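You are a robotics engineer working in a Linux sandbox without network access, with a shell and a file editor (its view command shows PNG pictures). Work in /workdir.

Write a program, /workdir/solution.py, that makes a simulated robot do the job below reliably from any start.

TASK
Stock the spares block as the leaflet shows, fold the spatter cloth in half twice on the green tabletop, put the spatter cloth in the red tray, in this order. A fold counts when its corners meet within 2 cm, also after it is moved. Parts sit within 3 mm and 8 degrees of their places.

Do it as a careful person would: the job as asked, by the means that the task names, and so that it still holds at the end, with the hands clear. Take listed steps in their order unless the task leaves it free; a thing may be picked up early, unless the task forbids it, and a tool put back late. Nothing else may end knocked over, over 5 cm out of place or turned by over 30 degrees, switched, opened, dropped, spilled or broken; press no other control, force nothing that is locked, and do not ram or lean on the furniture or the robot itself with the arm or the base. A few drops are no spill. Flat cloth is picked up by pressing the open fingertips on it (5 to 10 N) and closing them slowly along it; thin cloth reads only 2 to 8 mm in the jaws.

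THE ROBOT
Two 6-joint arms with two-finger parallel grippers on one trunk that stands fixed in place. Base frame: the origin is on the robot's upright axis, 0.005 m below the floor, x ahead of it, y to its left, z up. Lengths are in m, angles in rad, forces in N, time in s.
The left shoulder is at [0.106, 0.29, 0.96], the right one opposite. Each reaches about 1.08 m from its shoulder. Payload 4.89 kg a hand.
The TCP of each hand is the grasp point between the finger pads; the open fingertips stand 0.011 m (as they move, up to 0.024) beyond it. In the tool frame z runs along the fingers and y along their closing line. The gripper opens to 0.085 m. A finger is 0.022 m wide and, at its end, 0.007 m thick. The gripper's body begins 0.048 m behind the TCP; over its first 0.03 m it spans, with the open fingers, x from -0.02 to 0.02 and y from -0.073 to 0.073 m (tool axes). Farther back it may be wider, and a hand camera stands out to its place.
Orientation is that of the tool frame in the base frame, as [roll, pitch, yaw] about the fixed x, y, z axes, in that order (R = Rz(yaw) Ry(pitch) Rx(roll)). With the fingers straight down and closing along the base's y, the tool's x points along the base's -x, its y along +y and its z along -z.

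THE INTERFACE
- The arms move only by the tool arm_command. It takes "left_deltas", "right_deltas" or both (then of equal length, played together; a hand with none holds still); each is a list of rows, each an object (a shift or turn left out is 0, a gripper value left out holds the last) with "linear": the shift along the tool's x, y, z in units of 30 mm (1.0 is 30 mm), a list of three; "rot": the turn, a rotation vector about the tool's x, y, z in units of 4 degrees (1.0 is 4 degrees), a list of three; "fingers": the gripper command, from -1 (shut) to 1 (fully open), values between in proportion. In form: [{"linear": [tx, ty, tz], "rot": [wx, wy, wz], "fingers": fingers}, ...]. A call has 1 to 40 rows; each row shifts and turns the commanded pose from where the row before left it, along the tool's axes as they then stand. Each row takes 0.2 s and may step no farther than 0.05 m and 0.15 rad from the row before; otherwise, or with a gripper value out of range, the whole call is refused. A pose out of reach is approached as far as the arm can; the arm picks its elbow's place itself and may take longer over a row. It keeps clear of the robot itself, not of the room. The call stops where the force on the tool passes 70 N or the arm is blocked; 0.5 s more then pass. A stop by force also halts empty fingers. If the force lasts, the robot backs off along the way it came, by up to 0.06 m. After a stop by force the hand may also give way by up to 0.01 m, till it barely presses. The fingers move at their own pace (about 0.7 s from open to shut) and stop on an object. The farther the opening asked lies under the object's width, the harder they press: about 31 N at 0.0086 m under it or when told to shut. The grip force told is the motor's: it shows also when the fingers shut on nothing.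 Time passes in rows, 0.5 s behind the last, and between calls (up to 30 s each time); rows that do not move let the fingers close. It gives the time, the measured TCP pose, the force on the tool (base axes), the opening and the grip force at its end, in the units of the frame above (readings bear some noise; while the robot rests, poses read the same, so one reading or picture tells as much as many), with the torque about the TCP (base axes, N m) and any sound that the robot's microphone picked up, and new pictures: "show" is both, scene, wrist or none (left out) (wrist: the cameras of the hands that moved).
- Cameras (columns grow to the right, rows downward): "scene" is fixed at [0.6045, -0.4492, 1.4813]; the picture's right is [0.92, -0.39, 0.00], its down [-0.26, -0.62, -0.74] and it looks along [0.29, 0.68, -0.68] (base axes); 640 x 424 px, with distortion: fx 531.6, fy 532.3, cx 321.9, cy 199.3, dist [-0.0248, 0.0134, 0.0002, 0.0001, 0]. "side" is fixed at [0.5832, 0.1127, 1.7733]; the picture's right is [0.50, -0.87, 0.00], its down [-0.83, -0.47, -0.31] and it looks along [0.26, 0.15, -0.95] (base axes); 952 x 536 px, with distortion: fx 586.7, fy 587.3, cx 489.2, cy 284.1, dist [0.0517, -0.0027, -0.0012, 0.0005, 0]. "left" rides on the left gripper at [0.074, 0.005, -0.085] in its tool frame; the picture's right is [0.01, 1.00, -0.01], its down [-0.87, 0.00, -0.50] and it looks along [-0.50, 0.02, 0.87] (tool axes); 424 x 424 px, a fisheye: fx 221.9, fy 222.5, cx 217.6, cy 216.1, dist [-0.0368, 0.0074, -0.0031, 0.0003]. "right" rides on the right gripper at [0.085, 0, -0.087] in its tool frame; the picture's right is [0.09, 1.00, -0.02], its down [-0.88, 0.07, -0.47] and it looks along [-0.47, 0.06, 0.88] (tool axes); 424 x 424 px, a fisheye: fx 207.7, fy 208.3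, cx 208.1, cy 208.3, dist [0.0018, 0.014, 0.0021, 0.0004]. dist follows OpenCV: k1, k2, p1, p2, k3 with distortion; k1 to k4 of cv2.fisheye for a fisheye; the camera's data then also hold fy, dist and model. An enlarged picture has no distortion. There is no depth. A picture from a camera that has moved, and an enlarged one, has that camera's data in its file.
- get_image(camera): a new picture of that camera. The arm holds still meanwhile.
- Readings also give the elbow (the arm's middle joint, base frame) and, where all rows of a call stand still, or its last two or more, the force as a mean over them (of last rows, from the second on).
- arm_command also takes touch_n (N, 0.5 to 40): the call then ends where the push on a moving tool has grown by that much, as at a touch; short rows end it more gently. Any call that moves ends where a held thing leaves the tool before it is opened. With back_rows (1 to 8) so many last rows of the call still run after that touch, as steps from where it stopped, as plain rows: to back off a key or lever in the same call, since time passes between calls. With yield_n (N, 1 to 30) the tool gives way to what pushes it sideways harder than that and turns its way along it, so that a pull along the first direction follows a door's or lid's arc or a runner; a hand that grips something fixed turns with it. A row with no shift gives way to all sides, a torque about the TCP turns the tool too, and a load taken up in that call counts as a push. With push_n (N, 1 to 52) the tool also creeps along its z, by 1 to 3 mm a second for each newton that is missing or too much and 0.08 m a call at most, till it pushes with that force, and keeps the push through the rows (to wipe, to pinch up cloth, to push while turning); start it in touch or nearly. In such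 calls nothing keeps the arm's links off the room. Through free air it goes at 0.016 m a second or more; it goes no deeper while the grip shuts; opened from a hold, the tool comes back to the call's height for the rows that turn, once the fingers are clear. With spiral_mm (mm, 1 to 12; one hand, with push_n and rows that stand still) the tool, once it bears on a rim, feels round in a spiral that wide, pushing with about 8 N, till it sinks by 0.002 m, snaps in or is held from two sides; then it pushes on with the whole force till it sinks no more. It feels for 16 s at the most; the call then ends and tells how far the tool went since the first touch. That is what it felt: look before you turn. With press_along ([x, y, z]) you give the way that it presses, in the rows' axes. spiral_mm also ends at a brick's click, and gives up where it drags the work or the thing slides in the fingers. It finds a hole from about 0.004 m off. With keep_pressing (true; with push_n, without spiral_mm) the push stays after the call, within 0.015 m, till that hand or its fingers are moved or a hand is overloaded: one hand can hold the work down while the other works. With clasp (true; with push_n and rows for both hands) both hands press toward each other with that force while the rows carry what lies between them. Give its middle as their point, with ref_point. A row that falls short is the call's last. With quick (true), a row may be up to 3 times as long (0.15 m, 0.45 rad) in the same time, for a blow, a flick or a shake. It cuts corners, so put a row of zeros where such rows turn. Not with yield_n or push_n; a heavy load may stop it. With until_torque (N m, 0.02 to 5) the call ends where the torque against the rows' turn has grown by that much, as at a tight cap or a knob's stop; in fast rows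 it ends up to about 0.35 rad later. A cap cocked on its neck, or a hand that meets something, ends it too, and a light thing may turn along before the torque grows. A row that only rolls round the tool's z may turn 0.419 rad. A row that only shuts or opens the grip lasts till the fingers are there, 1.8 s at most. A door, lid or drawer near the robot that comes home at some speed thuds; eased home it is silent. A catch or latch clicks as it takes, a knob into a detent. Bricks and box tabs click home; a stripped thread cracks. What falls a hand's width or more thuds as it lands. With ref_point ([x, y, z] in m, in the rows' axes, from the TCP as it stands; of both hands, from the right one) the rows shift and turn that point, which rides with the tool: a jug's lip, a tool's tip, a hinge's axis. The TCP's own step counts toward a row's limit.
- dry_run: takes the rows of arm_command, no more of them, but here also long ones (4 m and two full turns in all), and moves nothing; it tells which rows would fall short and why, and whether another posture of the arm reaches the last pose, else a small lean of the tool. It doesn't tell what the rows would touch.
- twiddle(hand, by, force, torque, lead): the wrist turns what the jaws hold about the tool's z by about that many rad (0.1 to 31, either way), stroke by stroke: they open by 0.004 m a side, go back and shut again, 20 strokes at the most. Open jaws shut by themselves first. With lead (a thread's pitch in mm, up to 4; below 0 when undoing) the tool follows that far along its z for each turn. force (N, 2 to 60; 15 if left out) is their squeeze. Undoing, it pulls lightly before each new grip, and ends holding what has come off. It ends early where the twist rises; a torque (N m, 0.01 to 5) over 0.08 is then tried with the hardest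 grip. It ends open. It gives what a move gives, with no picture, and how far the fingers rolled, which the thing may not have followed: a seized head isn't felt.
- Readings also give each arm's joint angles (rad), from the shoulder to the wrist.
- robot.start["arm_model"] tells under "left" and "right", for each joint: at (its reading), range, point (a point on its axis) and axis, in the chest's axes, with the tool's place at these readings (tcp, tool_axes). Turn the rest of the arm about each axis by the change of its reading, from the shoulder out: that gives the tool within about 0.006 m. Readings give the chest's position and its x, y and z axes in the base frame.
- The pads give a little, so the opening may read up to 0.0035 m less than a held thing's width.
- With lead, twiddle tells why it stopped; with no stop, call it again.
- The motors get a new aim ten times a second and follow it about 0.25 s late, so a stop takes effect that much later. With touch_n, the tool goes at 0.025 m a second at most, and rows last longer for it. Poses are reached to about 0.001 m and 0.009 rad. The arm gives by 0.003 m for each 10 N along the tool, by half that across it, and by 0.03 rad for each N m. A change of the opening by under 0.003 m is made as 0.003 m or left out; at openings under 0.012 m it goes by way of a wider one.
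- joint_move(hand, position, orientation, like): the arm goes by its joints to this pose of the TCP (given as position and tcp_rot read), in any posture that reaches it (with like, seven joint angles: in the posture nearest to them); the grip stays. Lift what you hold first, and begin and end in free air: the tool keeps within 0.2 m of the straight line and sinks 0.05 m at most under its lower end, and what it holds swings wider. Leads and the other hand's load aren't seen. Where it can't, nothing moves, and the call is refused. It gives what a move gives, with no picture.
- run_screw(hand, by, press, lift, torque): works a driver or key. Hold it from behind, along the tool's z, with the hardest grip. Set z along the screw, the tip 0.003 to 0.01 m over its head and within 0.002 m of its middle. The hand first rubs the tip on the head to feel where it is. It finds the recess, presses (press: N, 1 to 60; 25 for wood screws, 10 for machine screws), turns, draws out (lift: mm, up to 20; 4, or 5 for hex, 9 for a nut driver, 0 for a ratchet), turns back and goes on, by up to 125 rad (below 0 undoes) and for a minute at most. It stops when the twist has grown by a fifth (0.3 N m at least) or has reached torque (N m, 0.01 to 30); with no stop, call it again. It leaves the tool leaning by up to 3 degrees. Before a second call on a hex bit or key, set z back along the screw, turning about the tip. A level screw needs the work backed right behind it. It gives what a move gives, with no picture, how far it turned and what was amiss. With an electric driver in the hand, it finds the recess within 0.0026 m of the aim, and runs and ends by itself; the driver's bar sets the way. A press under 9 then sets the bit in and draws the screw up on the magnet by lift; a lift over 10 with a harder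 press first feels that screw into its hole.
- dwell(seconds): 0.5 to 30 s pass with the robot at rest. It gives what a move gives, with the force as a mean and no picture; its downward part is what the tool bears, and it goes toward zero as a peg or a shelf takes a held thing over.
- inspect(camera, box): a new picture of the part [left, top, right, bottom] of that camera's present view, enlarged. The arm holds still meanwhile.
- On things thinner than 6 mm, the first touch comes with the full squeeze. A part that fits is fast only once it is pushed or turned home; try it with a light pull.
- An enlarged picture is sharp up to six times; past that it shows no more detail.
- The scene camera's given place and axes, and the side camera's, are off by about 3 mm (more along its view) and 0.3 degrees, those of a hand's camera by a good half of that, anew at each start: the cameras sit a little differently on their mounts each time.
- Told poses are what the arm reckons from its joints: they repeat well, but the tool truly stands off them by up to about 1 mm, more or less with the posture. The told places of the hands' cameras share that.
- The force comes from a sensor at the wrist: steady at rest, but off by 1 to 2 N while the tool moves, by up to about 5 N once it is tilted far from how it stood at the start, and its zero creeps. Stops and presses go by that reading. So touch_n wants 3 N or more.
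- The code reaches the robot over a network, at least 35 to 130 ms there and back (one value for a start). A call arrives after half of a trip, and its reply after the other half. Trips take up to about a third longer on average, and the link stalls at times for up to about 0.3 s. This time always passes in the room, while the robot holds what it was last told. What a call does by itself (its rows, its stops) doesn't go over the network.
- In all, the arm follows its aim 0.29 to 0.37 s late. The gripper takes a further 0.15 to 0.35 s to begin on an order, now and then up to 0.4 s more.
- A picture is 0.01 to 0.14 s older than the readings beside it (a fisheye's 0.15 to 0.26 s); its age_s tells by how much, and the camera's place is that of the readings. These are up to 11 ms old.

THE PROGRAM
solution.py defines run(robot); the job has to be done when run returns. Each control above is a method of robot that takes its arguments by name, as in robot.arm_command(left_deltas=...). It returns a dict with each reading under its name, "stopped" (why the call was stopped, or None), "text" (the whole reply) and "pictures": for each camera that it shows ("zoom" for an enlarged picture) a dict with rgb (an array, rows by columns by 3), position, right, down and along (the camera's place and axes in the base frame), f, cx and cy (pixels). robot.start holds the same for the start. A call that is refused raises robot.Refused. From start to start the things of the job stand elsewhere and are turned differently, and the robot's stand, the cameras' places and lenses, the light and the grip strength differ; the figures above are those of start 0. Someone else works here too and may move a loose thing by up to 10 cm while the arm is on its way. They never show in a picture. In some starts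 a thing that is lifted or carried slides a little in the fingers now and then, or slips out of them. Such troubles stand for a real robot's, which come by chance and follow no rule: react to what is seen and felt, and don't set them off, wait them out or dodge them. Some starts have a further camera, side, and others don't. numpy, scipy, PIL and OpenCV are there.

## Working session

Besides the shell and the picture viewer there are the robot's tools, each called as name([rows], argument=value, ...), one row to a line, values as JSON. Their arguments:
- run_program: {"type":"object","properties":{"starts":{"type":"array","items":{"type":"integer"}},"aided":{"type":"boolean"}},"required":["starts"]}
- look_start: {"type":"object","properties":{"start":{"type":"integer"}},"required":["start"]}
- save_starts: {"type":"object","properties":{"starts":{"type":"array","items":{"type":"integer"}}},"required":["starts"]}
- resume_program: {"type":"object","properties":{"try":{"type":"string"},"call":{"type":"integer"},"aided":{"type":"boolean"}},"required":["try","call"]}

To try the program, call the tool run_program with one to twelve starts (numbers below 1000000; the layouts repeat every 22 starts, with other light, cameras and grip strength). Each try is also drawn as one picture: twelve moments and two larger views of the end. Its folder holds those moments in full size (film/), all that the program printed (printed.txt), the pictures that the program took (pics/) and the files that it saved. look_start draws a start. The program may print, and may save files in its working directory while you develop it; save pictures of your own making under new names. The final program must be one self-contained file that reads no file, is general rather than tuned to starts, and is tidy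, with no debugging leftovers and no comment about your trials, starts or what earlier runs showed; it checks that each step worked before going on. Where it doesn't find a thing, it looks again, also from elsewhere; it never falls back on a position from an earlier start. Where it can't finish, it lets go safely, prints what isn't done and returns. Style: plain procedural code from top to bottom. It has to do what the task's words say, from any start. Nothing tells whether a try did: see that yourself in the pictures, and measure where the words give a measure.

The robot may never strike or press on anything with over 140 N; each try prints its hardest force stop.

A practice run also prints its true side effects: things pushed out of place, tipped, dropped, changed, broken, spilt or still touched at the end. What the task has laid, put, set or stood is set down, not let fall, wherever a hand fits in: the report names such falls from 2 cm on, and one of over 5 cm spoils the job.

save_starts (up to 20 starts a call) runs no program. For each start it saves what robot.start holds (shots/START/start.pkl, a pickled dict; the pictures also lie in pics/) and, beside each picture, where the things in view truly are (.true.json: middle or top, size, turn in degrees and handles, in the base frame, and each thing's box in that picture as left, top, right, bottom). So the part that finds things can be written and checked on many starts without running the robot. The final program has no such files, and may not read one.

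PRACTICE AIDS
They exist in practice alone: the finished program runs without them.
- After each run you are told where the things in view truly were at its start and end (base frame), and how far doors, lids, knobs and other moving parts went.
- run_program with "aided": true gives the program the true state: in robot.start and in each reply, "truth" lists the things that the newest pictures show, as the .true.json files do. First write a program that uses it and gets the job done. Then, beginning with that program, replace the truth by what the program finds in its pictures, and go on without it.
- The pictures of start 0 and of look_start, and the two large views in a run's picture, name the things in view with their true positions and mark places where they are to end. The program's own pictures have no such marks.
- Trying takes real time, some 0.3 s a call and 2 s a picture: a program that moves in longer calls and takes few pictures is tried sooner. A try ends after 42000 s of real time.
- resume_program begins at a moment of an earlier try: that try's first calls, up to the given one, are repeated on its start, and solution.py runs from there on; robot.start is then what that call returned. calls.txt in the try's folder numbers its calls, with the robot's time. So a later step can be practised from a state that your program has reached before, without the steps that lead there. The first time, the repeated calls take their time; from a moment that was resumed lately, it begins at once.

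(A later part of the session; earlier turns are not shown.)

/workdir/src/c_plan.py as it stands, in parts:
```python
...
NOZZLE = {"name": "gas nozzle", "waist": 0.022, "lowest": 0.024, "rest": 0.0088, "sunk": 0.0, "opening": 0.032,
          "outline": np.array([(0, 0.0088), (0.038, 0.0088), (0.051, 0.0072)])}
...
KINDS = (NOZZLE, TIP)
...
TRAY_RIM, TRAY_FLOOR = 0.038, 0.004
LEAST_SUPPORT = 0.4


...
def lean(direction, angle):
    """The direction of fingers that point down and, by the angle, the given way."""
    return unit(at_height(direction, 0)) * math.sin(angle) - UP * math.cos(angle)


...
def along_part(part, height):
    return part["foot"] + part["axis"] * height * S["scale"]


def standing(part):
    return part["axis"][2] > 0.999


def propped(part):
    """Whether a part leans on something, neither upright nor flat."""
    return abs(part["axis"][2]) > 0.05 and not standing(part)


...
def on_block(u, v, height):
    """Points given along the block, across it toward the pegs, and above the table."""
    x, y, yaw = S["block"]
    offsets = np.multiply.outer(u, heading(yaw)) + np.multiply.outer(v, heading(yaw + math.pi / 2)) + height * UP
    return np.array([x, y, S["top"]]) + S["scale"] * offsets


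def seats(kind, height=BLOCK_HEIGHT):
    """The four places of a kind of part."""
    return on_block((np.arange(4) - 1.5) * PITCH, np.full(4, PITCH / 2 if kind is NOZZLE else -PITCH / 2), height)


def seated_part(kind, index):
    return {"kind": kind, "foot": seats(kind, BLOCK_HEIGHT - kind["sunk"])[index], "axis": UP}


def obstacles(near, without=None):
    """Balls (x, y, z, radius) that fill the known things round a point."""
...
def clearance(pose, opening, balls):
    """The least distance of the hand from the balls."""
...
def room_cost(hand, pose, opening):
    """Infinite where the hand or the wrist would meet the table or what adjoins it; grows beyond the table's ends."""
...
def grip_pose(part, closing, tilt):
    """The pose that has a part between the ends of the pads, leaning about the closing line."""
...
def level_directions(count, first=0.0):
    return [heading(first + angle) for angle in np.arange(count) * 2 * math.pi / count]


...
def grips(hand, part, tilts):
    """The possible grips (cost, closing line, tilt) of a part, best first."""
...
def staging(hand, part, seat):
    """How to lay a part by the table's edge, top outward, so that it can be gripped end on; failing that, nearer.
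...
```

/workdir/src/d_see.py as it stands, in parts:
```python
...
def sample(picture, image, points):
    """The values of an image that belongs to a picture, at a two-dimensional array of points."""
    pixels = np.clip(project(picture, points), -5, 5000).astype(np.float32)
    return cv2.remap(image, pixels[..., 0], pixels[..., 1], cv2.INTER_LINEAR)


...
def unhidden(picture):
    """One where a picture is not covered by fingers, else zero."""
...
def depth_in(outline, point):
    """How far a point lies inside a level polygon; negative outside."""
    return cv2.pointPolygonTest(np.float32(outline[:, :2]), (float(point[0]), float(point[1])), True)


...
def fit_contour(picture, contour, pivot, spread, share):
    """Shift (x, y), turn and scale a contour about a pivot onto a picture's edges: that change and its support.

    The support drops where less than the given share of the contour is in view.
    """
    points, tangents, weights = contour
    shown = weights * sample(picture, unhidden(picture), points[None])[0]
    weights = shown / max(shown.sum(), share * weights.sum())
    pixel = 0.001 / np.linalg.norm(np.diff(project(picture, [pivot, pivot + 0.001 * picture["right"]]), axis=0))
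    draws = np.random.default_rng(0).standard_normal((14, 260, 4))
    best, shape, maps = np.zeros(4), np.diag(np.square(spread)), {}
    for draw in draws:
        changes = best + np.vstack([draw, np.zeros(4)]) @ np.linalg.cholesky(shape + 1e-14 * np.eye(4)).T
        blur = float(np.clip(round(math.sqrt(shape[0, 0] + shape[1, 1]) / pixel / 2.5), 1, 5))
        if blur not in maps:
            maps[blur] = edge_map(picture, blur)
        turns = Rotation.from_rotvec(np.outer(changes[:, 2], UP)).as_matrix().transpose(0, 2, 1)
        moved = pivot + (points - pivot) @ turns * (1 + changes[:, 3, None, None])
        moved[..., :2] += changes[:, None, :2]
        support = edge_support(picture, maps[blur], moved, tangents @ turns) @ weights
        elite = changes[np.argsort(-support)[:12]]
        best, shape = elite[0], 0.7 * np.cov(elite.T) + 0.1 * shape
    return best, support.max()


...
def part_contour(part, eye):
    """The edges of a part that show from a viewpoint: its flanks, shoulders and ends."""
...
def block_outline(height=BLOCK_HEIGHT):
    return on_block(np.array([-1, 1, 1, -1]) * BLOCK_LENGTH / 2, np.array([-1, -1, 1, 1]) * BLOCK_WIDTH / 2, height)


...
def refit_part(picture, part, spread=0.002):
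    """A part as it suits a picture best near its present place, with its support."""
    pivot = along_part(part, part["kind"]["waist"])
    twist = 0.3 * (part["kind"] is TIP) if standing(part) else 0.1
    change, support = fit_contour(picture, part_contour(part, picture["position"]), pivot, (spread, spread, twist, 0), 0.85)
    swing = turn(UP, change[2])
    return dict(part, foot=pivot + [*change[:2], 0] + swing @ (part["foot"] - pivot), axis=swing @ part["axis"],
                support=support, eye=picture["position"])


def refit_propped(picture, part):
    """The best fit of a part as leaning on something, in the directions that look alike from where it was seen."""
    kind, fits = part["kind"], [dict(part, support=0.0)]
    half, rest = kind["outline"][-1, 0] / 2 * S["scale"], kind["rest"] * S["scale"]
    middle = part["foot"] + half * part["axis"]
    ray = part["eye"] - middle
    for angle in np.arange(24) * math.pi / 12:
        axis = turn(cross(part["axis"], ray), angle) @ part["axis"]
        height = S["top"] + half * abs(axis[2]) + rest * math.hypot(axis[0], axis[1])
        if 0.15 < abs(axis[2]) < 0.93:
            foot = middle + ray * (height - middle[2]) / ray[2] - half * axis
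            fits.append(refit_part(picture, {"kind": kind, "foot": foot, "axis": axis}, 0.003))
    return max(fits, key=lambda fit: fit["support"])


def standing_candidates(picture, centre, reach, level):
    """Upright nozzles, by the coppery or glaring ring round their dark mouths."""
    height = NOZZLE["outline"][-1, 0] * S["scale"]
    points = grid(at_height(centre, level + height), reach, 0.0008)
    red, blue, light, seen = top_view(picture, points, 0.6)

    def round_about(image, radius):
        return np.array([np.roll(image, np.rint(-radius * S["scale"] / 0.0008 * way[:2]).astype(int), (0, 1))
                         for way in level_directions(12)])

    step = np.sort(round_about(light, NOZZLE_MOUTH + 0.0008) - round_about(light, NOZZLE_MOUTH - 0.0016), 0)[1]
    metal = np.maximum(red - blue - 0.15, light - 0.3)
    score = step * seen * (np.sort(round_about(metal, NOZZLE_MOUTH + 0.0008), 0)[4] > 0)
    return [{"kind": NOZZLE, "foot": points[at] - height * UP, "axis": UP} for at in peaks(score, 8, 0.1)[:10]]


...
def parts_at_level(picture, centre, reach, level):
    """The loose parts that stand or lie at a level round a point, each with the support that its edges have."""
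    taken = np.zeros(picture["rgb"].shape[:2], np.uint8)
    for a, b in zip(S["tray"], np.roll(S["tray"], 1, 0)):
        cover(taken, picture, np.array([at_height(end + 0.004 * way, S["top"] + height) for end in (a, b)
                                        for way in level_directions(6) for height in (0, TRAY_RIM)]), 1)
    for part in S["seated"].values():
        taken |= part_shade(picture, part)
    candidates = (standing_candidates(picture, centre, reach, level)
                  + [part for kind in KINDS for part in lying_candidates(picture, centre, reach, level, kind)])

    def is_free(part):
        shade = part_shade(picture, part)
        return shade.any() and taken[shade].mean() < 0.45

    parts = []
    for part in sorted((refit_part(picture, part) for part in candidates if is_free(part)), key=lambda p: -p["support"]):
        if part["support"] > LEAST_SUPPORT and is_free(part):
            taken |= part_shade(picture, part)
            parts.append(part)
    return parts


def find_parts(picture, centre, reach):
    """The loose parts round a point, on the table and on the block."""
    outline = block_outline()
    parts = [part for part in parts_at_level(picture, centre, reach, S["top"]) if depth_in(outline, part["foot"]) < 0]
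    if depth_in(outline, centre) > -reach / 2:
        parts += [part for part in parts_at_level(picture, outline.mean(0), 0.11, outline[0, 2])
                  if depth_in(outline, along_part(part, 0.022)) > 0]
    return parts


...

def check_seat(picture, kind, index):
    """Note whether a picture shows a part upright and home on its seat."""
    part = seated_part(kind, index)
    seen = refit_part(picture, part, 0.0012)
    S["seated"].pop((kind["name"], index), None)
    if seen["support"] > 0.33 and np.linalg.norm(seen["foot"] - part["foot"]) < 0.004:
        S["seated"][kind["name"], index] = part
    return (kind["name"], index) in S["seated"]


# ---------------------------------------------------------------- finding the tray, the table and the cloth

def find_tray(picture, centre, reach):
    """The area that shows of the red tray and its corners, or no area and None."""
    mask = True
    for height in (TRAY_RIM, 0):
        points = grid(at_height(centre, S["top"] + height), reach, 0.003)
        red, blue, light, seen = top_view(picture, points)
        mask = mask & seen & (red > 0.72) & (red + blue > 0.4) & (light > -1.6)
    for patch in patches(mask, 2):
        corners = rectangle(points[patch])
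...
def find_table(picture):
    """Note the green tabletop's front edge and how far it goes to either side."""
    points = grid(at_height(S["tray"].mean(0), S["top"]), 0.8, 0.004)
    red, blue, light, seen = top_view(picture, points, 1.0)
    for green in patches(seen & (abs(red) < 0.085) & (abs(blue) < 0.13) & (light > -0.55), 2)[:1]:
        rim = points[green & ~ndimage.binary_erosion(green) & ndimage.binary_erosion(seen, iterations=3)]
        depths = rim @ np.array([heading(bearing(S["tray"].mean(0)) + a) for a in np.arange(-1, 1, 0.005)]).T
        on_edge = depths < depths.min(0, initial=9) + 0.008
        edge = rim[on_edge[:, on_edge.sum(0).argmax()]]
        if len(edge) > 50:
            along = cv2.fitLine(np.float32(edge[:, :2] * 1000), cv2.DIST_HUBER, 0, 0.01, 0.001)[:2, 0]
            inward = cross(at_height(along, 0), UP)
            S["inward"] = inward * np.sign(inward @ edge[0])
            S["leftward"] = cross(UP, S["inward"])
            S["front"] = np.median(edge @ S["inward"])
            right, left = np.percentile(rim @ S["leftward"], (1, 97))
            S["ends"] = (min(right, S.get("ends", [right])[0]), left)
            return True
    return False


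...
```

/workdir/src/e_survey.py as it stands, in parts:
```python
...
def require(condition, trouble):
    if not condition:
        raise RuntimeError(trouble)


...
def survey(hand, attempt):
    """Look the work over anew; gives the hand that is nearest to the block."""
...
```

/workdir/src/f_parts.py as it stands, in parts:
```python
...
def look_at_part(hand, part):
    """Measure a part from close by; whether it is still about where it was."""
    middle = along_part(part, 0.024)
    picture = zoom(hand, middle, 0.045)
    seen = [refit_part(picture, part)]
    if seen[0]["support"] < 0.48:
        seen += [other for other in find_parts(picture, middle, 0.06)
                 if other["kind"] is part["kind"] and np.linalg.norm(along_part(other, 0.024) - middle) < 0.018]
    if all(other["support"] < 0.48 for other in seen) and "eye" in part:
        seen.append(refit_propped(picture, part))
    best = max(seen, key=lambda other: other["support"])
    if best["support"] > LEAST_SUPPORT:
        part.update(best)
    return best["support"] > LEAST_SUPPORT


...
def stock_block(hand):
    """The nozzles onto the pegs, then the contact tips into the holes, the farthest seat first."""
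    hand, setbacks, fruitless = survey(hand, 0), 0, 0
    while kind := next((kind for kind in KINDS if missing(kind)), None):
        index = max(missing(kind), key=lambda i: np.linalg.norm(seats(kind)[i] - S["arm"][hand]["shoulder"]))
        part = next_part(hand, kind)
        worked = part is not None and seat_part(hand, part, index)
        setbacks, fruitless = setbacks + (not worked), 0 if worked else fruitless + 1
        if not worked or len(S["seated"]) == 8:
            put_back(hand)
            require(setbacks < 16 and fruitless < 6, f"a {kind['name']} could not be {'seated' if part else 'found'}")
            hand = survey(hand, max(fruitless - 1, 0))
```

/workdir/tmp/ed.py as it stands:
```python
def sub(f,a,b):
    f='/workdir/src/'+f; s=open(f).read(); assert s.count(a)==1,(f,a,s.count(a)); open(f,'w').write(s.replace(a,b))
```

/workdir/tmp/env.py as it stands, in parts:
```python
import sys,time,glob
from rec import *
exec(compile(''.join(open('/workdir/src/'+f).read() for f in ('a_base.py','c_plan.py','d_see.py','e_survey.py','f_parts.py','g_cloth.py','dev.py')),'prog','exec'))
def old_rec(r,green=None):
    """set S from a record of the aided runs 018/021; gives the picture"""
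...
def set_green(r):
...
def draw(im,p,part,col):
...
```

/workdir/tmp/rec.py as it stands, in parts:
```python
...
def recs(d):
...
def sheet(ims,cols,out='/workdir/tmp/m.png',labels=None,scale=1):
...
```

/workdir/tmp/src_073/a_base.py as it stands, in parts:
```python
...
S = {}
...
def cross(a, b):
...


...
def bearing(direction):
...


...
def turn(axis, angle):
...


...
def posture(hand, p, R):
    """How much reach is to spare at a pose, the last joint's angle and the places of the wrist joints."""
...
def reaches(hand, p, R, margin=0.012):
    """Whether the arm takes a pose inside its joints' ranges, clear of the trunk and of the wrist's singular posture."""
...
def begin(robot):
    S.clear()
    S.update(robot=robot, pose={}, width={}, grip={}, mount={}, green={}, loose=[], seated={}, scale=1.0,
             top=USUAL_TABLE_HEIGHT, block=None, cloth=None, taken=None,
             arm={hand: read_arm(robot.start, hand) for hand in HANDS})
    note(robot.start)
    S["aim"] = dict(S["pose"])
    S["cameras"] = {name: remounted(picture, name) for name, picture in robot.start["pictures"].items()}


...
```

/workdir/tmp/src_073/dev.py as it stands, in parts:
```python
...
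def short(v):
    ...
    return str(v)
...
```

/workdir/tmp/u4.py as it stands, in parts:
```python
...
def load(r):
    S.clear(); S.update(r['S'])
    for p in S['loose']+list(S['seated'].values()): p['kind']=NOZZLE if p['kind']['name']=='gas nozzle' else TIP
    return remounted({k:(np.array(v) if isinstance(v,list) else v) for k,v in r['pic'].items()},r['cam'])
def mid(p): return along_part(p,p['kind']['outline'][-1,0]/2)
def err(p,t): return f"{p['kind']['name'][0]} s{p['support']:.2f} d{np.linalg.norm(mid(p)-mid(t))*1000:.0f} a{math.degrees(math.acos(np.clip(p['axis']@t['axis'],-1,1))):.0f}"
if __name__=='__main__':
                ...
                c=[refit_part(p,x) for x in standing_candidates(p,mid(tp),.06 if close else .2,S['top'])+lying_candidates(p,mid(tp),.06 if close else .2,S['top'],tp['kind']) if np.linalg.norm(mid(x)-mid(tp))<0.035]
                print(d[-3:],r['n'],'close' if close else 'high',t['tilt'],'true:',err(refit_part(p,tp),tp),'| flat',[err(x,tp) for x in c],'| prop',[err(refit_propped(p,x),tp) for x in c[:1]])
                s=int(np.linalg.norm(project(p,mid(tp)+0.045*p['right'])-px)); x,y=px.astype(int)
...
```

View /workdir/tmp/m.png

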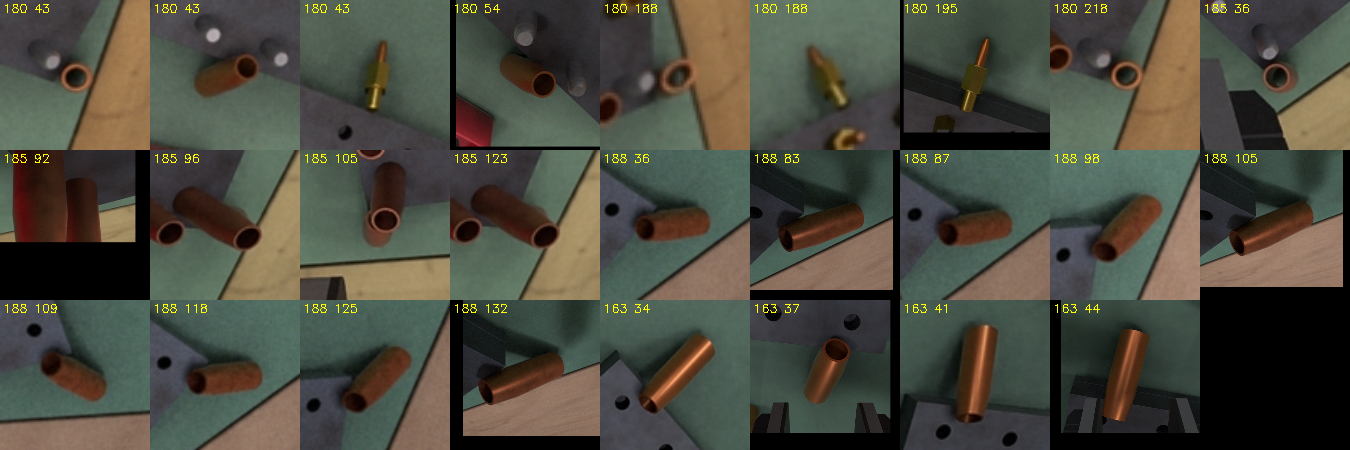

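```bash
cd /workdir/tmp && python3 - <<'E'
from ed import sub
s=open('../src/d_see.py').read()
a=s.index('def refit_propped'); b=s.index('def standing_candidates')
s=s[:a]+'''def refit_propped(picture, part):
    """The best fit of a part as leaning on something, in the ways that look like it from where it was seen."""
    kind, length, fits = part["kind"], part["kind"]["outline"][-1, 0], []
    anchor = length if standing(part) else length / 2
    point = along_part(part, anchor)
    ray = part["eye"] - point
    if standing(part):
        axes = [-lean(way, angle) for way in level_directions(12) for angle in (0.5, 0.75, 1.0)]
    else:
        axes = [turn(cross(part["axis"], ray), angle) @ part["axis"] for angle in np.arange(32) * math.pi / 16]
    for axis in axes:
        height = S["scale"] * (max(anchor * axis[2], (anchor - length) * axis[2]) + kind["rest"] * math.hypot(*axis[:2]))
        if 0.15 < abs(axis[2]) < 0.93:
            foot = point + ray * (S["top"] + height - point[2]) / ray[2] - anchor * S["scale"] * axis
            fits.append(refit_part(picture, {"kind": kind, "foot": foot, "axis": axis}, 0.003))
    return best_supported(fits)


def best_supported(parts):
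    return max(parts, key=lambda part: part["support"])


'''+s[b:]
open('../src/d_see.py','w').write(s)
sub('d_see.py','''np.diag(np.square(spread)), {}
''','''np.diag(np.square(spread)), picture.setdefault("edge maps", {})
''')
s=open('u4.py').read()
s=s.replace("""'true:',err(refit_part(p,tp),tp),'| flat',[err(x,tp) for x in c],'| prop',[err(refit_propped(p,x),tp) for x in c[:1]])""","""'| flat',[err(x,tp) for x in c],'| prop',[err(x,tp) for x in pr],round(time.time()-t0,1))
                if pr:
                    p['rgb']=p['rgb'].copy(); draw(p['rgb'],p,best_supported(pr),(0,255,255))""")
s=s.replace("                print(d[-3:]","""                t0=time.time(); pr=[refit_propped(p,x) for x in [x for x in c if standing(x)]+[x for x in c if not standing(x)][:1]]
                if pr: pr.append(refit_propped(p,best_supported(pr)))
                print(d[-3:]""").replace(" a{math.degrees(math.acos(np.clip(p['axis']@t['axis'],-1,1))):.0f}"," t{math.degrees(math.acos(p['axis'][2])):.0f}").replace("{p['kind']['name'][0]} s","")
open('u4.py','w').write(s)
E
python3 u4.py ../runs/077_* ../runs/062_start163 | tr -d "'" | cut -c1-190
```

```text
180 43 high 33 | flat [0.38 d17 t0] | prop [0.48 d5 t29, 0.55 d6 t151] 1.3
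180 43 high 32 | flat [0.37 d16 t0, 0.36 d17 t90, 0.37 d17 t90] | prop [0.57 d5 t29, 0.63 d4 t33, 0.63 d4 t33] 2.1
180 43 high 126 | flat [0.44 d6 t90, 0.39 d7 t90] | prop [0.51 d6 t58, 0.51 d6 t58] 1.5
180 54 close 32 | flat [0.27 d15 t0, 0.27 d23 t90, 0.25 d24 t90] | prop [0.52 d3 t29, 0.53 d2 t30, 0.58 d1 t33] 2.2
180 188 high 33 | flat [0.30 d22 t0] | prop [0.39 d9 t29, 0.44 d2 t140] 1.2
180 188 high 126 | flat [0.40 d10 t90, 0.35 d11 t90] | prop [0.47 d9 t24, 0.47 d9 t24] 1.9
180 195 close 126 | flat [0.31 d12 t90, 0.27 d15 t90] | prop [0.48 d3 t123, 0.48 d3 t123] 1.6
180 218 high 33 | flat [0.36 d17 t0] | prop [0.43 d3 t43, 0.56 d3 t148] 1.3
185 36 high 39 | flat [] | prop [] 0.0
185 92 close 39 | flat [0.25 d20 t90, 0.25 d22 t90] | prop [0.34 d15 t157, 0.37 d20 t79] 1.0
185 96 high 39 | flat [0.64 d8 t0, 0.46 d18 t90, 0.59 d19 t90] | prop [0.54 d8 t29, 0.58 d10 t68, 0.58 d10 t68] 1.7
185 105 high 39 | flat [0.58 d20 t0, 0.47 d18 t90, 0.46 d19 t90] | prop [0.53 d7 t29, 0.57 d18 t124, 0.56 d18 t124] 1.8
185 123 high 39 | flat [0.63 d9 t0, 0.61 d18 t90, 0.48 d18 t90] | prop [0.52 d9 t29, 0.56 d11 t68, 0.56 d11 t68] 1.8
188 36 high 56 | flat [0.31 d30 t0, 0.44 d20 t90, 0.45 d20 t90] | prop [0.65 d5 t57, 0.60 d6 t60, 0.65 d5 t57] 2.0
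188 83 close 57 | flat [] | prop [] 0.0
188 87 high 57 | flat [0.32 d31 t0, 0.44 d16 t90, 0.44 d15 t90] | prop [0.65 d2 t57, 0.59 d2 t61, 0.65 d2 t57] 2.1
188 98 high 57 | flat [0.27 d31 t0, 0.45 d17 t90, 0.46 d17 t90] | prop [0.66 d2 t57, 0.61 d3 t54, 0.66 d2 t57] 2.1
188 105 close 57 | flat [0.32 d21 t90, 0.32 d21 t90] | prop [0.51 d2 t56, 0.50 d2 t56] 1.2
188 109 high 57 | flat [0.36 d31 t0, 0.43 d15 t90, 0.45 d15 t90] | prop [0.64 d2 t57, 0.60 d2 t60, 0.64 d2 t57] 2.1
188 118 high 57 | flat [0.31 d30 t0, 0.40 d16 t90, 0.46 d15 t90] | prop [0.64 d2 t57, 0.60 d2 t60, 0.64 d2 t57] 2.1
188 125 high 57 | flat [0.29 d31 t0, 0.46 d17 t90, 0.47 d17 t90] | prop [0.65 d2 t57, 0.61 d3 t54, 0.65 d2 t57] 2.0
188 132 close 57 | flat [] | prop [] 0.0
163 34 high 56 | flat [0.65 d14 t90, 0.63 d14 t90] | prop [0.70 d1 t58, 0.70 d1 t58] 1.0
163 37 close 56 | flat [0.25 d30 t0, 0.31 d14 t90, 0.32 d16 t90] | prop [0.62 d1 t57, 0.60 d1 t57, 0.60 d1 t57] 1.9
163 41 high 56 | flat [0.61 d14 t90, 0.60 d14 t90] | prop [0.67 d1 t60, 0.67 d1 t60] 1.2
163 44 close 56 | flat [0.39 d14 t90, 0.43 d14 t90] | prop [0.67 d1 t56, 0.72 d1 t56] 1.0
```

View /workdir/tmp/m.png

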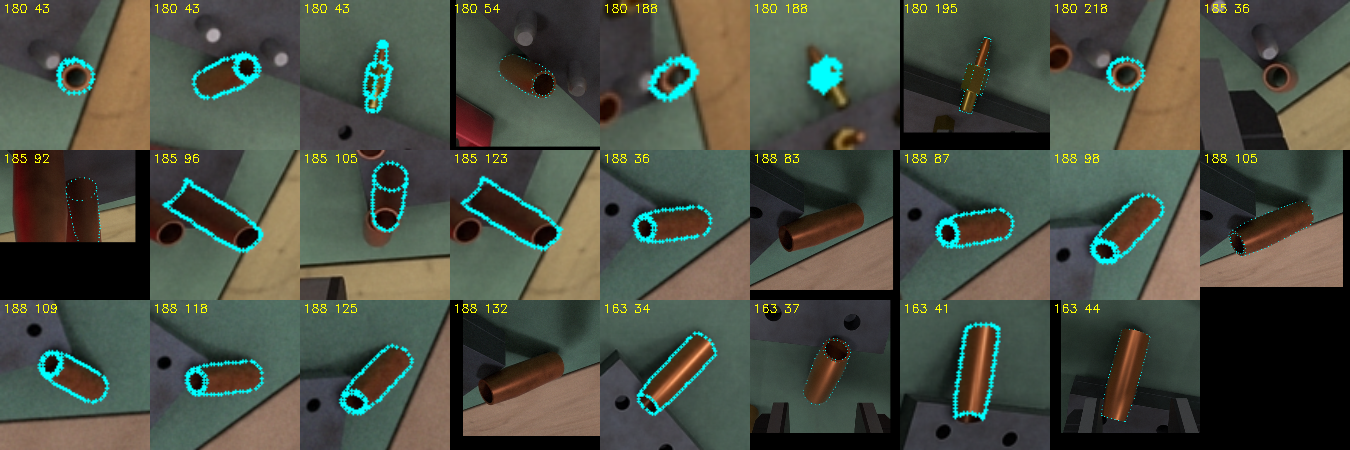

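```bash
cd /workdir/tmp && python3 - <<'E'
from ed import sub
sub('d_see.py','''        if 0.15 < abs(axis[2]) < 0.93:
''','''        if 0.15 < abs(axis[2]) < (0.93 if kind is NOZZLE and axis[2] > 0 else 0.72):
''')
sub('d_see.py','''support=support, eye=picture["position"])''','''support=support - 0.06 * propped(part), eye=picture["position"])''')
sub('d_see.py','''    """A part as it suits a picture best near its present place, with its support."""''','''    """A part as it suits a picture best near its present place, with its support; a leaning one has to suit it better."""''')
sub('d_see.py','''        if part["support"] > LEAST_SUPPORT and is_free(part):
''','''        by_a_prop = any(abs(depth_in(outline, along_part(part, 0.024))) < 0.04 for outline in (block_outline(), S["tray"]))
        if S["setbacks"] and part["support"] < GOOD_SUPPORT and by_a_prop and is_free(part):
            part = best_supported([part, refit_propped(picture, part)])
        if part["support"] > LEAST_SUPPORT and is_free(part):
''')
sub('d_see.py','''if depth_in(outline, part["foot"]) < 0]
''','''
             if depth_in(outline, part["foot"]) < 0 or propped(part)]
''')
s=open('../src/d_see.py').read().replace('S["top"]) \n','S["top"])\n'); open('../src/d_see.py','w').write(s)
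sub('c_plan.py','LEAST_SUPPORT = 0.4\n','LEAST_SUPPORT, GOOD_SUPPORT = 0.4, 0.48\n')
sub('a_base.py','cloth=None, taken=None,','cloth=None, taken=None, setbacks=0,')
s=open('../src/f_parts.py').read()
a=s.index('    seen = [refit_part(picture, part)]'); b=s.index('    if best["support"] > LEAST_SUPPORT:')
s=s[:a]+'''    best = refit_part(picture, part)
    if best["support"] < GOOD_SUPPORT:
        best = best_supported([best] + [other for other in find_parts(picture, middle, 0.06) if other["kind"] is part["kind"]
                                        and np.linalg.norm(along_part(other, 0.024) - middle) < 0.018])
    if best["support"] < GOOD_SUPPORT and S["setbacks"]:
        best = best_supported([best, refit_propped(picture, part)])
'''+s[b:]
open('../src/f_parts.py','w').write(s)
sub('f_parts.py','''    hand, setbacks, fruitless = survey(hand, 0), 0, 0
''','''    hand, fruitless = survey(hand, 0), 0
''')
sub('f_parts.py','''        setbacks, fruitless = setbacks + (not worked), 0 if worked else fruitless + 1
''','''        S["setbacks"], fruitless = S["setbacks"] + (not worked), 0 if worked else fruitless + 1
''')
sub('f_parts.py','require(setbacks < 16 and','require(S["setbacks"] < 16 and')
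E
sed -i "s/S.clear(); S.update(r\['S'\])$/S.clear(); S.update(r['S'],setbacks=1)/" u4.py
cat > u5.py <<'E'
__name__='x'; exec(open('u4.py').read())
T=[];F=[]
for d in sorted(glob.glob('../runs/077_*')+glob.glob('../runs/06[2-9]_*')+glob.glob('../runs/07[01]_*')):
    try: R=recs(d)
    except: continue
    for k,r in enumerate(R):
        if r['tags'][:2]!=['zoom','overlook'] or k+1>=len(R) or R[k+1]['tags'][:2]==['zoom','overlook']: continue
        p=load(r); N=R[k+1]['S']
        if N['block'] is None or not S['mount']: continue
        S.update(block=N['block'],scale=N['scale'])
        for kind in KINDS:
            for i in range(4):
                part=seated_part(kind,i); seen=refit_part(p,part,0.0012)
                true=any(t['name']==kind['name'] and np.linalg.norm(np.array(t['centre'])-mid(part))<0.009 and t['tilt']<10 for t in r['truth'])
                (T if true else F).append((round(float(seen['support']),2),round(np.linalg.norm(seen['foot']-part['foot'])*1000),kind['name'][0],d[-12:],r['n'],i))
print(len(T),sorted(T)[:12],max(t[1] for t in T)); print(len(F),sorted(F)[::-1][:12]); print([np.percentile([t[0] for t in T if t[2]==k],(2,10,50)) for k in 'gc'])
E
python3 u5.py | tr -d "'"
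```

```text
544 [(0.0, 2, c, 064_start163, 186, 0), (0.0, 2, c, 064_start163, 186, 1), (0.0, 2, c, 064_start163, 186, 2), (0.0, 2, c, 064_start163, 186, 3), (0.0, 2, g, 064_start163, 186, 0), (0.0, 2, g, 064_start163, 186, 1), (0.0, 2, g, 064_start163, 186, 2), (0.0, 2, g, 064_start163, 186, 3), (0.15, 0, g, 062_start163, 186, 0), (0.16, 0, g, 062_start146, 177, 0), (0.16, 0, g, 062_start163, 194, 0), (0.17, 1, g, 062_start146, 185, 0)] 2
144 [(0.38, 3, g, 077_start180, 178, 0), (0.38, 2, g, 077_start180, 217, 0), (0.37, 3, g, 077_start180, 82, 0), (0.36, 4, g, 077_start180, 187, 0), (0.23, 3, c, 062_start130, 149, 3), (0.22, 4, g, 062_start163, 40, 3), (0.22, 4, c, 062_start130, 119, 2), (0.22, 3, c, 062_start163, 33, 3), (0.22, 2, c, 077_start185, 104, 0), (0.21, 9, g, 077_start185, 104, 3), (0.21, 5, c, 062_start130, 223, 3), (0.21, 4, g, 077_start185, 95, 3)]
[array([0.16 , 0.579, 0.65 ]), array([0.44, 0.47, 0.51])]
```

```bash
cd /workdir/tmp && sed -i "s/06\[2-9\]/06[3-9]/; s/^print(len(T).*/print(len(T),[t for t in sorted(T) if t[0]>0][:10],[t for t in sorted(T) if t[0]>0 and t[2]=='g'][:6])/" u5.py && python3 u5.py | tr -d "'"; grep -A6 -E "^1(7|8)[0-9] " ../runs/064_start163/log.txt | cut -c1-150 | head -8
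```

```text
418 [(0.18, 0, g, 077_start185, 113, 0), (0.18, 1, g, 063_start146, 161, 0), (0.19, 1, g, 063_start146, 169, 0), (0.2, 1, g, 064_start146, 161, 0), (0.2, 1, g, 064_start146, 169, 0), (0.26, 0, g, 064_start163, 188, 1), (0.27, 0, g, 064_start163, 176, 1), (0.29, 0, g, 077_start185, 84, 1), (0.31, 1, g, 063_start163, 159, 0), (0.33, 1, g, 063_start163, 167, 0)] [(0.18, 0, g, 077_start185, 113, 0), (0.18, 1, g, 063_start146, 161, 0), (0.19, 1, g, 063_start146, 169, 0), (0.2, 1, g, 064_start146, 161, 0), (0.2, 1, g, 064_start146, 169, 0), (0.26, 0, g, 064_start163, 188, 1)]
182 347 survey (right,0) -> right top 0.7361 sc 1.027 blk (0.8995,-0.1821,3.9416) front 0.586@-47.6 ends (-0.3087,0.6684) seated 7 loose () TRUE top 0
184 347 update_block ({},(0.0040,0.0040,0.0400,0.0000),0.3300) -> False 
185 347 update_block ({},(0.0040,0.0040,0.0400,0.0000),0.3300) -> False 
186 347 update_block ({},(0.0040,0.0040,0.0400,0.0000),0.3300) -> False 
186 347 overlook (right,0) -> False 
194 347 survey (right,0) -> right top 0.7361 sc 1.027 blk (0.8996,-0.1821,3.9411) front 0.587@-47.4 ends (-0.3087,0.6672) seated 7 loose () TRUE top 0
198 368 survey (right,1) -> right top 0.7361 sc 1.027 blk (0.9000,-0.1813,3.9414) front 0.586@-47.4 ends (-0.3087,0.6675) seated 8 loose () TRUE top 0
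200 372 see_cloth (right) -> [219, 177]@-2.2 307x281 f0.96 TRUE [[77,325,1],[65,46,2],[359,51,1],[365,295,1]] top 26 open 0.97 GAP 289 294 max 393
```

```bash
cd /workdir/tmp && cat > u6.py <<'E'
__name__='x'; exec(open('u4.py').read())
ims=[];labs=[]
for a in sys.argv[1:]:
    d,n=a.split(':'); r=[r for r in recs('../runs/'+d) if r['n']==int(n)][0]; im=r['pic']['rgb']; ims.append(cv2.resize(im,(300,300))); labs.append(a)
sheet(ims,5,labels=labs)
E
python3 u6.py 077_start185:113 077_start185:84 064_start146:161 064_start163:176 064_start163:188; grep -c survey ../runs/06[4-9]_*/log.txt ../runs/07[01]*/log.txt | grep -v ":[02]$" | tr '\n' ' '; grep survey ../runs/064_start146/log.txt | cut -c1-140
```

```text
../runs/064_start146/log.txt:4 ../runs/064_start163/log.txt:5 ../runs/064_start164/log.txt:3 ../runs/069_start140/log.txt:3 ../runs/069_start144/log.txt:4 ../runs/071_start149/log.txt:3 26 45 survey (right,0) -> right top 0.7378 sc 1.016 blk (0.8938,-0.1571,3.8558) front 0.605@-42.5 ends (-0.2959,0.6129) seated 0 loose (cL[7
167 313 survey (right,0) -> right top 0.7378 sc 1.016 blk (0.8933,-0.1558,3.8571) front 0.604@-42.6 ends (-0.2959,0.6141) seated 7 loose () 
175 313 survey (right,0) -> right top 0.7378 sc 1.016 blk (0.8931,-0.1560,3.8568) front 0.604@-42.4 ends (-0.2959,0.6120) seated 7 loose () 
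179 334 survey (right,1) -> right top 0.7378 sc 1.016 blk (0.8930,-0.1557,3.8562) front 0.605@-42.3 ends (-0.2959,0.6104) seated 8 loose () 
```

View /workdir/tmp/m.png

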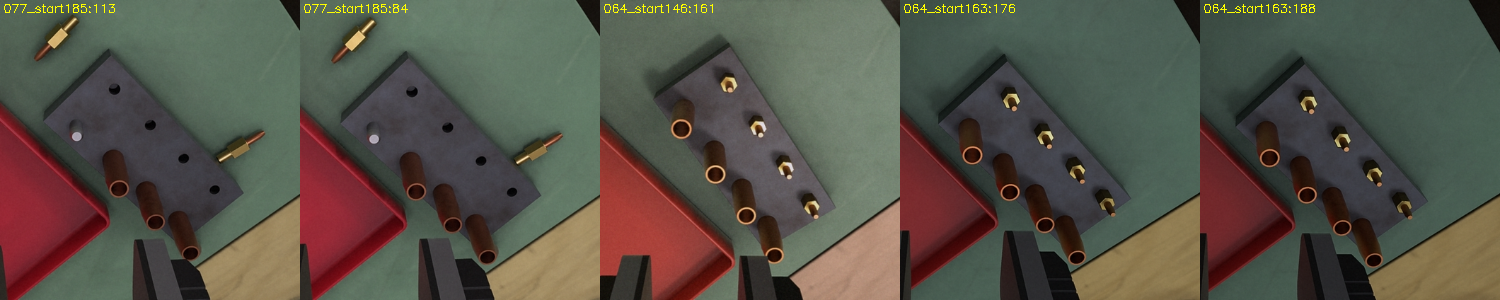

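```bash
cd /workdir/tmp && python3 - <<'E'
from ed import sub
sub('d_see.py','''def check_seat(picture, kind, index):
''','''def check_seat(picture, kind, index, least=0.33):
''')
sub('d_see.py','''    if seen["support"] > 0.33 and''','''    if seen["support"] > least and''')
sub('d_see.py','''    return (kind["name"], index) in S["seated"]
''','''    return (kind["name"], index) in S["seated"]


def check_seats(picture):
    """Check all seats from afar; a part known to sit stays so where the fingers cover it."""
    for kind in KINDS:
        for index in range(4):
            contour = part_contour(seated_part(kind, index), picture["position"])[0]
            if (kind["name"], index) not in S["seated"]:
                check_seat(picture, kind, index, 0.43)
            elif sample(picture, unhidden(picture), contour[None]).mean() > 0.85:
                check_seat(picture, kind, index)
''')
sub('e_survey.py','''            for kind in KINDS:
                for index in range(4):
                    check_seat(close, kind, index)
''','''            check_seats(close)
''')
E
cat > u7.py <<'E'
__name__='x'; exec(open('u4.py').read())
for a in "077_start185:113 077_start185:84 064_start146:161 064_start163:176 064_start163:188 077_start180:217".split():
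    d,n=a.split(':'); R=recs('../runs/'+d); k=[r['n'] for r in R].index(int(n)); p=load(R[k]); S.update(block=R[k+1]['S']['block'])
    print(a,[round(float(sample(p,unhidden(p),part_contour(seated_part(NOZZLE,i),p['position'])[0][None]).mean()),2) for i in range(4)])
R=recs('../runs/077_start188'); r=[r for r in R if r['n']==87][0]; p=load(r); S['loose']=[]
t0=time.time(); parts=find_parts(p,on_block(0.,0.,0.),0.2); print([short(x) for x in parts],time.time()-t0)
S['loose']=parts; part=[x for x in parts if propped(x)][0]; print(part['axis'],S['ends'],part['foot']@S['leftward'])
print([(round(g[0],2),g[2]) for g in grips('right',part,(0,.25,.5,.7))]); print(short(staging('right',part,seats(NOZZLE)[3])))
for closing in level_directions(2,bearing(part['axis'])+math.pi/2):
  for t in (-.7,-.5,-.25,0,.25,.5,.7):
    g=grip_pose(part,closing,t); print(t,g[1][:,2].round(2),round(posture('right',*g)[0],3),reaches('right',*g),room_cost('right',g,0.032),round(clearance(g,.032,obstacles(part['foot'],part)),4))
E
python3 u7.py
```

```text
077_start185:113 [0.25, 0.6, 1.0, 1.0]
077_start185:84 [0.5, 0.42, 1.0, 1.0]
064_start146:161 [0.29, 1.0, 1.0, 1.0]
064_start163:176 [0.47, 0.38, 1.0, 1.0]
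064_start163:188 [0.46, 0.35, 1.0, 1.0]
077_start180:217 [1.0, 1.0, 1.0, 1.0]
['cL[761, -143, 741]s0.54', 'cL[867, -188, 741]s0.51', 'gL[944, 16, 743]s0.53'] 7.033825397491455
[-0.0751 -0.8708  0.4859] (np.float64(-0.16831404555535137), np.float64(0.6862143846901676)) 0.6703490936509829
[]
None
-0.7 [-0.08 -0.93 -0.36] -0.235 False inf 0.0127
-0.5 [-0.07 -0.84 -0.53] -0.2 False inf 0.011
-0.25 [-0.06 -0.68 -0.73] -0.161 False inf 0.0084
0 [-0.04 -0.48 -0.87] -0.123 False 1.6230856157757076 0.0095
0.25 [-0.02 -0.25 -0.97] -0.088 False 0.9831153989284211 0.0119
0.5 [-0.   -0.01 -1.  ] -0.054 False 0.5467100395205202 0.0135
0.7 [ 0.02  0.19 -0.98] -0.029 False 0.2563919310722071 0.0136
-0.7 [ 0.02  0.19 -0.98] -0.029 False 0.0 0.0095
-0.5 [-0.   -0.01 -1.  ] -0.054 False 0.0 0.0135
-0.25 [-0.02 -0.25 -0.97] -0.088 False 0.7379779828504394 0.0119
0 [-0.04 -0.48 -0.87] -0.123 False 1.6230856157757076 0.0095
0.25 [-0.06 -0.68 -0.73] -0.161 False 2.4248060650918553 0.0084
0.5 [-0.07 -0.84 -0.53] -0.2 False 3.0565481653223903 0.011
0.7 [-0.08 -0.93 -0.36] -0.235 False inf 0.0127
```

```bash
cd /workdir && ./mk dev2 xf xq
```

```text
(no output)
```

run_program(starts=[180,187,191,189], aided=true)

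```text
start 180: the program ran to its end; ended at 520 s after 225 calls; force stops 0; side effects: none; picture: runs/078_start180/film.png
truly, at the start (base frame, m): spares block middle [0.802, 0.411, 0.761], turned -108.0 degrees; gas nozzle middle [0.691, 0.477, 0.764], turned -157.0 degrees; contact tip middle [0.685, 0.263, 0.743], turned 88.0 degrees; gas nozzle middle [0.735, 0.471, 0.764], turned 104.0 degrees; contact tip middle [0.803, 0.188, 0.743], turned 88.0 degrees; gas nozzle middle [0.693, 0.332, 0.764], turned 106.0 degrees; contact tip middle [0.823, 0.262, 0.743], turned 90.0 degrees; gas nozzle middle [0.673, 0.359, 0.764], turned -139.0 degrees; contact tip middle [0.734, 0.227, 0.743], turned 83.0 degrees; spatter cloth middle [0.855, 0.032, 0.739], its own corners [[0.718, 0.18, 0.738], [0.7, -0.098, 0.74], [0.993, -0.101, 0.738], [1.005, 0.14, 0.738]], 97% lying open; green tabletop top [0.924, -0.36, 0.738], turned -95.0 degrees; red tray top [0.995, 0.284, 0.741], turned -102.0 degrees
truly, at the end (base frame, m): spares block middle [0.802, 0.411, 0.761], turned -108.0 degrees; gas nozzle middle [0.803, 0.345, 0.788], turned -113.0 degrees; contact tip middle [0.763, 0.357, 0.772], turned 121.0 degrees; gas nozzle middle [0.842, 0.464, 0.788], turned 37.0 degrees; contact tip middle [0.775, 0.397, 0.772], turned 89.0 degrees; gas nozzle middle [0.828, 0.424, 0.788], turned -142.0 degrees; contact tip middle [0.801, 0.478, 0.772], turned 165.0 degrees; gas nozzle middle [0.815, 0.385, 0.788], turned -82.0 degrees; contact tip middle [0.789, 0.437, 0.772], turned 151.0 degrees; spatter cloth middle [0.855, 0.033, 0.739], its own corners [[0.718, 0.183, 0.738], [0.699, -0.097, 0.739], [0.993, -0.1, 0.738], [1.004, 0.14,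 0.738]], 96% lying open; green tabletop top [0.924, -0.36, 0.738], turned -95.0 degrees; red tray top [0.995, 0.284, 0.741], turned -102.0 degrees

start 187: the program ran to its end; ended at 505 s after 202 calls; force stops 0; side effects: none; picture: runs/078_start187/film.png
truly, at the start (base frame, m): spares block middle [0.772, 0.426, 0.772], turned -98.0 degrees; gas nozzle middle [0.756, 0.54, 0.774], turned -140.0 degrees; contact tip middle [0.664, 0.304, 0.755], turned 97.0 degrees; gas nozzle middle [0.719, 0.472, 0.774], turned 145.0 degrees; contact tip middle [0.686, 0.268, 0.755], turned 87.0 degrees; gas nozzle middle [0.657, 0.118, 0.774], turned 159.0 degrees; contact tip middle [0.785, 0.236, 0.755], turned 93.0 degrees; gas nozzle middle [0.66, 0.378, 0.774], turned -84.0 degrees; contact tip middle [0.757, 0.307, 0.755], turned 105.0 degrees; spatter cloth middle [0.864, 0.074, 0.751], its own corners [[0.715, 0.211, 0.75], [0.719, -0.067, 0.752], [1.011, -0.048, 0.75], [1.004, 0.197, 0.75]], 97% lying open; green tabletop top [0.966, -0.3, 0.75], turned -91.0 degrees; red tray top [0.967, 0.364, 0.754], turned -105.0 degrees
truly, at the end (base frame, m): spares block middle [0.772, 0.426, 0.772], turned -98.0 degrees; gas nozzle middle [0.8, 0.482, 0.797], turned 175.0 degrees; contact tip middle [0.749, 0.41, 0.782], turned 75.0 degrees; gas nozzle middle [0.795, 0.442, 0.797], turned -172.0 degrees; contact tip middle [0.755, 0.449, 0.782], turned 120.0 degrees; gas nozzle middle [0.784, 0.364, 0.797], turned -111.0 degrees; contact tip middle [0.725, 0.418, 0.767], turned 79.0 degrees; gas nozzle middle [0.789, 0.404, 0.797], turned -25.0 degrees; contact tip middle [0.761, 0.489, 0.782], turned 134.0 degrees; spatter cloth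 middle [0.864, 0.074, 0.751], its own corners [[0.715, 0.211, 0.75], [0.719, -0.067, 0.752], [1.011, -0.048, 0.75], [1.004, 0.197, 0.75]], 97% lying open; green tabletop top [0.966, -0.3, 0.75], turned -91.0 degrees; red tray top [0.967, 0.364, 0.754], turned -105.0 degrees
FAILED a contact tip could not be seated

start 191: the program ran to its end; ended at 493 s after 215 calls; force stops 0; side effects: none; picture: runs/078_start191/film.png
truly, at the start (base frame, m): spares block middle [0.782, -0.24, 0.769], turned -135.0 degrees; gas nozzle middle [0.772, -0.102, 0.772], turned 69.0 degrees; contact tip middle [0.664, -0.277, 0.752], turned 39.0 degrees; gas nozzle middle [0.64, -0.229, 0.772], turned -41.0 degrees; contact tip middle [0.615, -0.279, 0.752], turned 35.0 degrees; gas nozzle middle [0.725, -0.141, 0.772], turned 77.0 degrees; contact tip middle [0.703, -0.33, 0.752], turned 47.0 degrees; gas nozzle middle [0.891, -0.177, 0.772], turned -92.0 degrees; contact tip middle [0.653, -0.357, 0.752], turned 45.0 degrees; spatter cloth middle [0.622, -0.539, 0.748], its own corners [[0.63, -0.338, 0.747], [0.42, -0.52, 0.748], [0.625, -0.731, 0.747], [0.807, -0.567, 0.747]], 97% lying open; green tabletop top [0.412, -0.887, 0.746], turned -136.0 degrees; red tray top [0.921, -0.366, 0.75], turned -130.0 degrees; blue work t-shirt middle [0.263, -0.776, 0.769], its own corners (two of the hem, then the upper outer ends) [[0.456, -0.692, 0.748], [0.302, -0.734, 0.748], [0.319, -0.883, 0.759], [0.406, -0.743, 0.762]], the middle of its top edge [0.157, -0.9, 0.787], 23% lying open; round frame foot middle [0.75, 0.431, 0.765], turned -46.0 degrees; round frame foot middle [0.766, 0.388, 0.765], turned -66.0 degrees; round frame foot middle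 [0.793, 0.473, 0.765], turned -46.0 degrees
truly, at the end (base frame, m): spares block middle [0.782, -0.24, 0.769], turned -135.0 degrees; gas nozzle middle [0.841, -0.212, 0.795], turned 76.0 degrees; contact tip middle [0.782, -0.211, 0.78], turned 45.0 degrees; gas nozzle middle [0.782, -0.268, 0.795], turned -28.0 degrees; contact tip middle [0.753, -0.24, 0.78], turned 45.0 degrees; gas nozzle middle [0.811, -0.241, 0.795], turned 112.0 degrees; contact tip middle [0.811, -0.182, 0.78], turned 46.0 degrees; gas nozzle middle [0.753, -0.298, 0.795], turned 112.0 degrees; contact tip middle [0.723, -0.269, 0.78], turned -75.0 degrees; spatter cloth middle [0.623, -0.538, 0.748], its own corners [[0.631, -0.337, 0.749], [0.421, -0.519, 0.748], [0.624, -0.728, 0.747], [0.807, -0.565, 0.747]], 97% lying open; green tabletop top [0.412, -0.887, 0.746], turned -136.0 degrees; red tray top [0.924, -0.369, 0.75], turned -130.0 degrees

start 189: the program ran to its end; ended at 330 s after 166 calls; force stops 0; side effects: kit nozzle0 on the floor; picture: runs/078_start189/film.png
truly, at the start (base frame, m): spares block middle [0.728, 0.439, 0.768], turned -98.0 degrees; gas nozzle middle [0.624, 0.36, 0.771], turned 45.0 degrees; contact tip middle [0.666, 0.316, 0.75], turned 98.0 degrees; gas nozzle middle [0.652, 0.521, 0.771], turned 32.0 degrees; contact tip middle [0.655, 0.278, 0.75], turned 80.0 degrees; gas nozzle middle [0.645, 0.394, 0.771], turned -112.0 degrees; contact tip middle [0.731, 0.322, 0.75], turned 87.0 degrees; gas nozzle middle [0.612, 0.214, 0.771], turned 41.0 degrees; contact tip middle [0.825, 0.28, 0.75], turned 57.0 degrees; spatter cloth middle [0.8, 0.077, 0.746], its own corners [[0.654, 0.216, 0.745], [0.654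, -0.062, 0.746], [0.947, -0.047, 0.745], [0.943, 0.196, 0.745]], 96% lying open; green tabletop top [0.927, -0.293, 0.744], turned -90.0 degrees; red tray top [0.947, 0.424, 0.748], turned -90.0 degrees; blue work t-shirt middle [0.744, -0.323, 0.767], its own corners (two of the hem, then the upper outer ends) [[0.818, -0.125, 0.745], [0.741, -0.265, 0.745], [0.859, -0.357, 0.756], [0.819, -0.197, 0.76]], the middle of its top edge [0.758, -0.485, 0.785], 23% lying open
truly, at the end (base frame, m): spares block middle [0.728, 0.439, 0.768], turned -98.0 degrees; gas nozzle middle [0.8, 0.224, 0.013], turned 178.0 degrees; contact tip middle [0.679, 0.336, 0.75], turned -31.0 degrees; gas nozzle middle [0.758, 0.501, 0.795], turned -8.0 degrees; contact tip middle [0.655, 0.278, 0.75], turned 80.0 degrees; gas nozzle middle [0.753, 0.457, 0.795], turned -37.0 degrees; contact tip middle [0.731, 0.322, 0.75], turned 87.0 degrees; gas nozzle middle [0.746, 0.415, 0.795], turned 112.0 degrees; contact tip middle [0.825, 0.28, 0.75], turned 57.0 degrees; spatter cloth middle [0.8, 0.077, 0.746], its own corners [[0.654, 0.216, 0.745], [0.654, -0.062, 0.746], [0.947, -0.047, 0.745], [0.943, 0.196, 0.745]], 96% lying open; green tabletop top [0.927, -0.293, 0.744], turned -90.0 degrees; red tray top [0.947, 0.424, 0.748], turned -90.0 degrees
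FAILED a gas nozzle could not be found
```

```bash
cd /workdir && for d in runs/078_*; do echo == $d; grep -v -E "survey|seat_part" $d/log.txt | cut -c1-150 | head -14; done; ./mk dev2 xf
```

```text
== runs/078_start180
PROP gas nozzle block 1.05 [0.859, 0.397, 0.7435] True
PROP gas nozzle block 0.98 [0.8657, 0.5026, 0.744] True
PROP contact tip block 0.63 [0.7624, 0.41, 0.7698] True
[('g', [0.858, 0.491, 0.764], 34), ('g', [0.846, 0.401, 0.764], 33)]
54 120 look_at_part (left,gL[826, 427, 769]s0.41) -> False 
== runs/078_start187
PROP contact tip block 0.86 [0.7115, 0.4187, 0.7547] True
[('c', [0.725, 0.418, 0.767], 46)]
162 344 look_at_part (left,cL[708, 420, 753]s0.44) -> False 
173 387 look_at_part (left,cL[708, 421, 753]s0.41) -> False 
184 426 look_at_part (left,cL[709, 419, 753]s0.46) -> False 
190 451 look_at_part (left,cL[708, 420, 753]s0.45) -> False 
201 492 look_at_part (left,cL[708, 421, 753]s0.41) -> False 
== runs/078_start189
PROP gas nozzle block 1.01 [0.7817, 0.5409, 0.7499] True
PROP gas nozzle block 0.98 [0.7911, 0.4446, 0.7501] True
PROP contact tip block 0.61 [0.6895, 0.3546, 0.7754] True
[('g', [0.775, 0.529, 0.771], 33), ('g', [0.777, 0.449, 0.772], 33)]
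54 116 look_at_part (left,gS[759, 504, 768]s0.43) -> False 
  STOP 120 ['move_together', 'move', 'go', 'g'] stopped in row 5 (left hand): the held thing left the tool; the commanded pose is now the measured one
120 256 go (left,(([0.582, 0.2137, 0.9295],A),([0.7425, 0.3637, 0.9295],A),([0.7425, 0.3637, 0.8633], -> False 
120 256 hover_over_seat (left,gas,([-0.0043, 0.0002, 0.0514],[0.2404, -0.0022, -0.9707]),3) -> None 
== runs/078_start191
PROP gas nozzle block 0.99 [0.8336, -0.1435, 0.7518] True
PROP contact tip block 0.89 [0.8143, -0.2531, 0.7849] True
[('g', [0.826, -0.155, 0.773], 29)]
81 172 take (right,gL[978, -268, 756]s0.42,[-0.7626, 0.6469, 0.0],-0.2500) -> None 
171 377 look_at_part (right,cL[836, -247, 753]s0.52) -> False 
177 396 look_at_part (right,cL[835, -247, 753]s0.52) -> False 
183 415 look_at_part (right,cL[835, -247, 753]s0.53) -> False 
```

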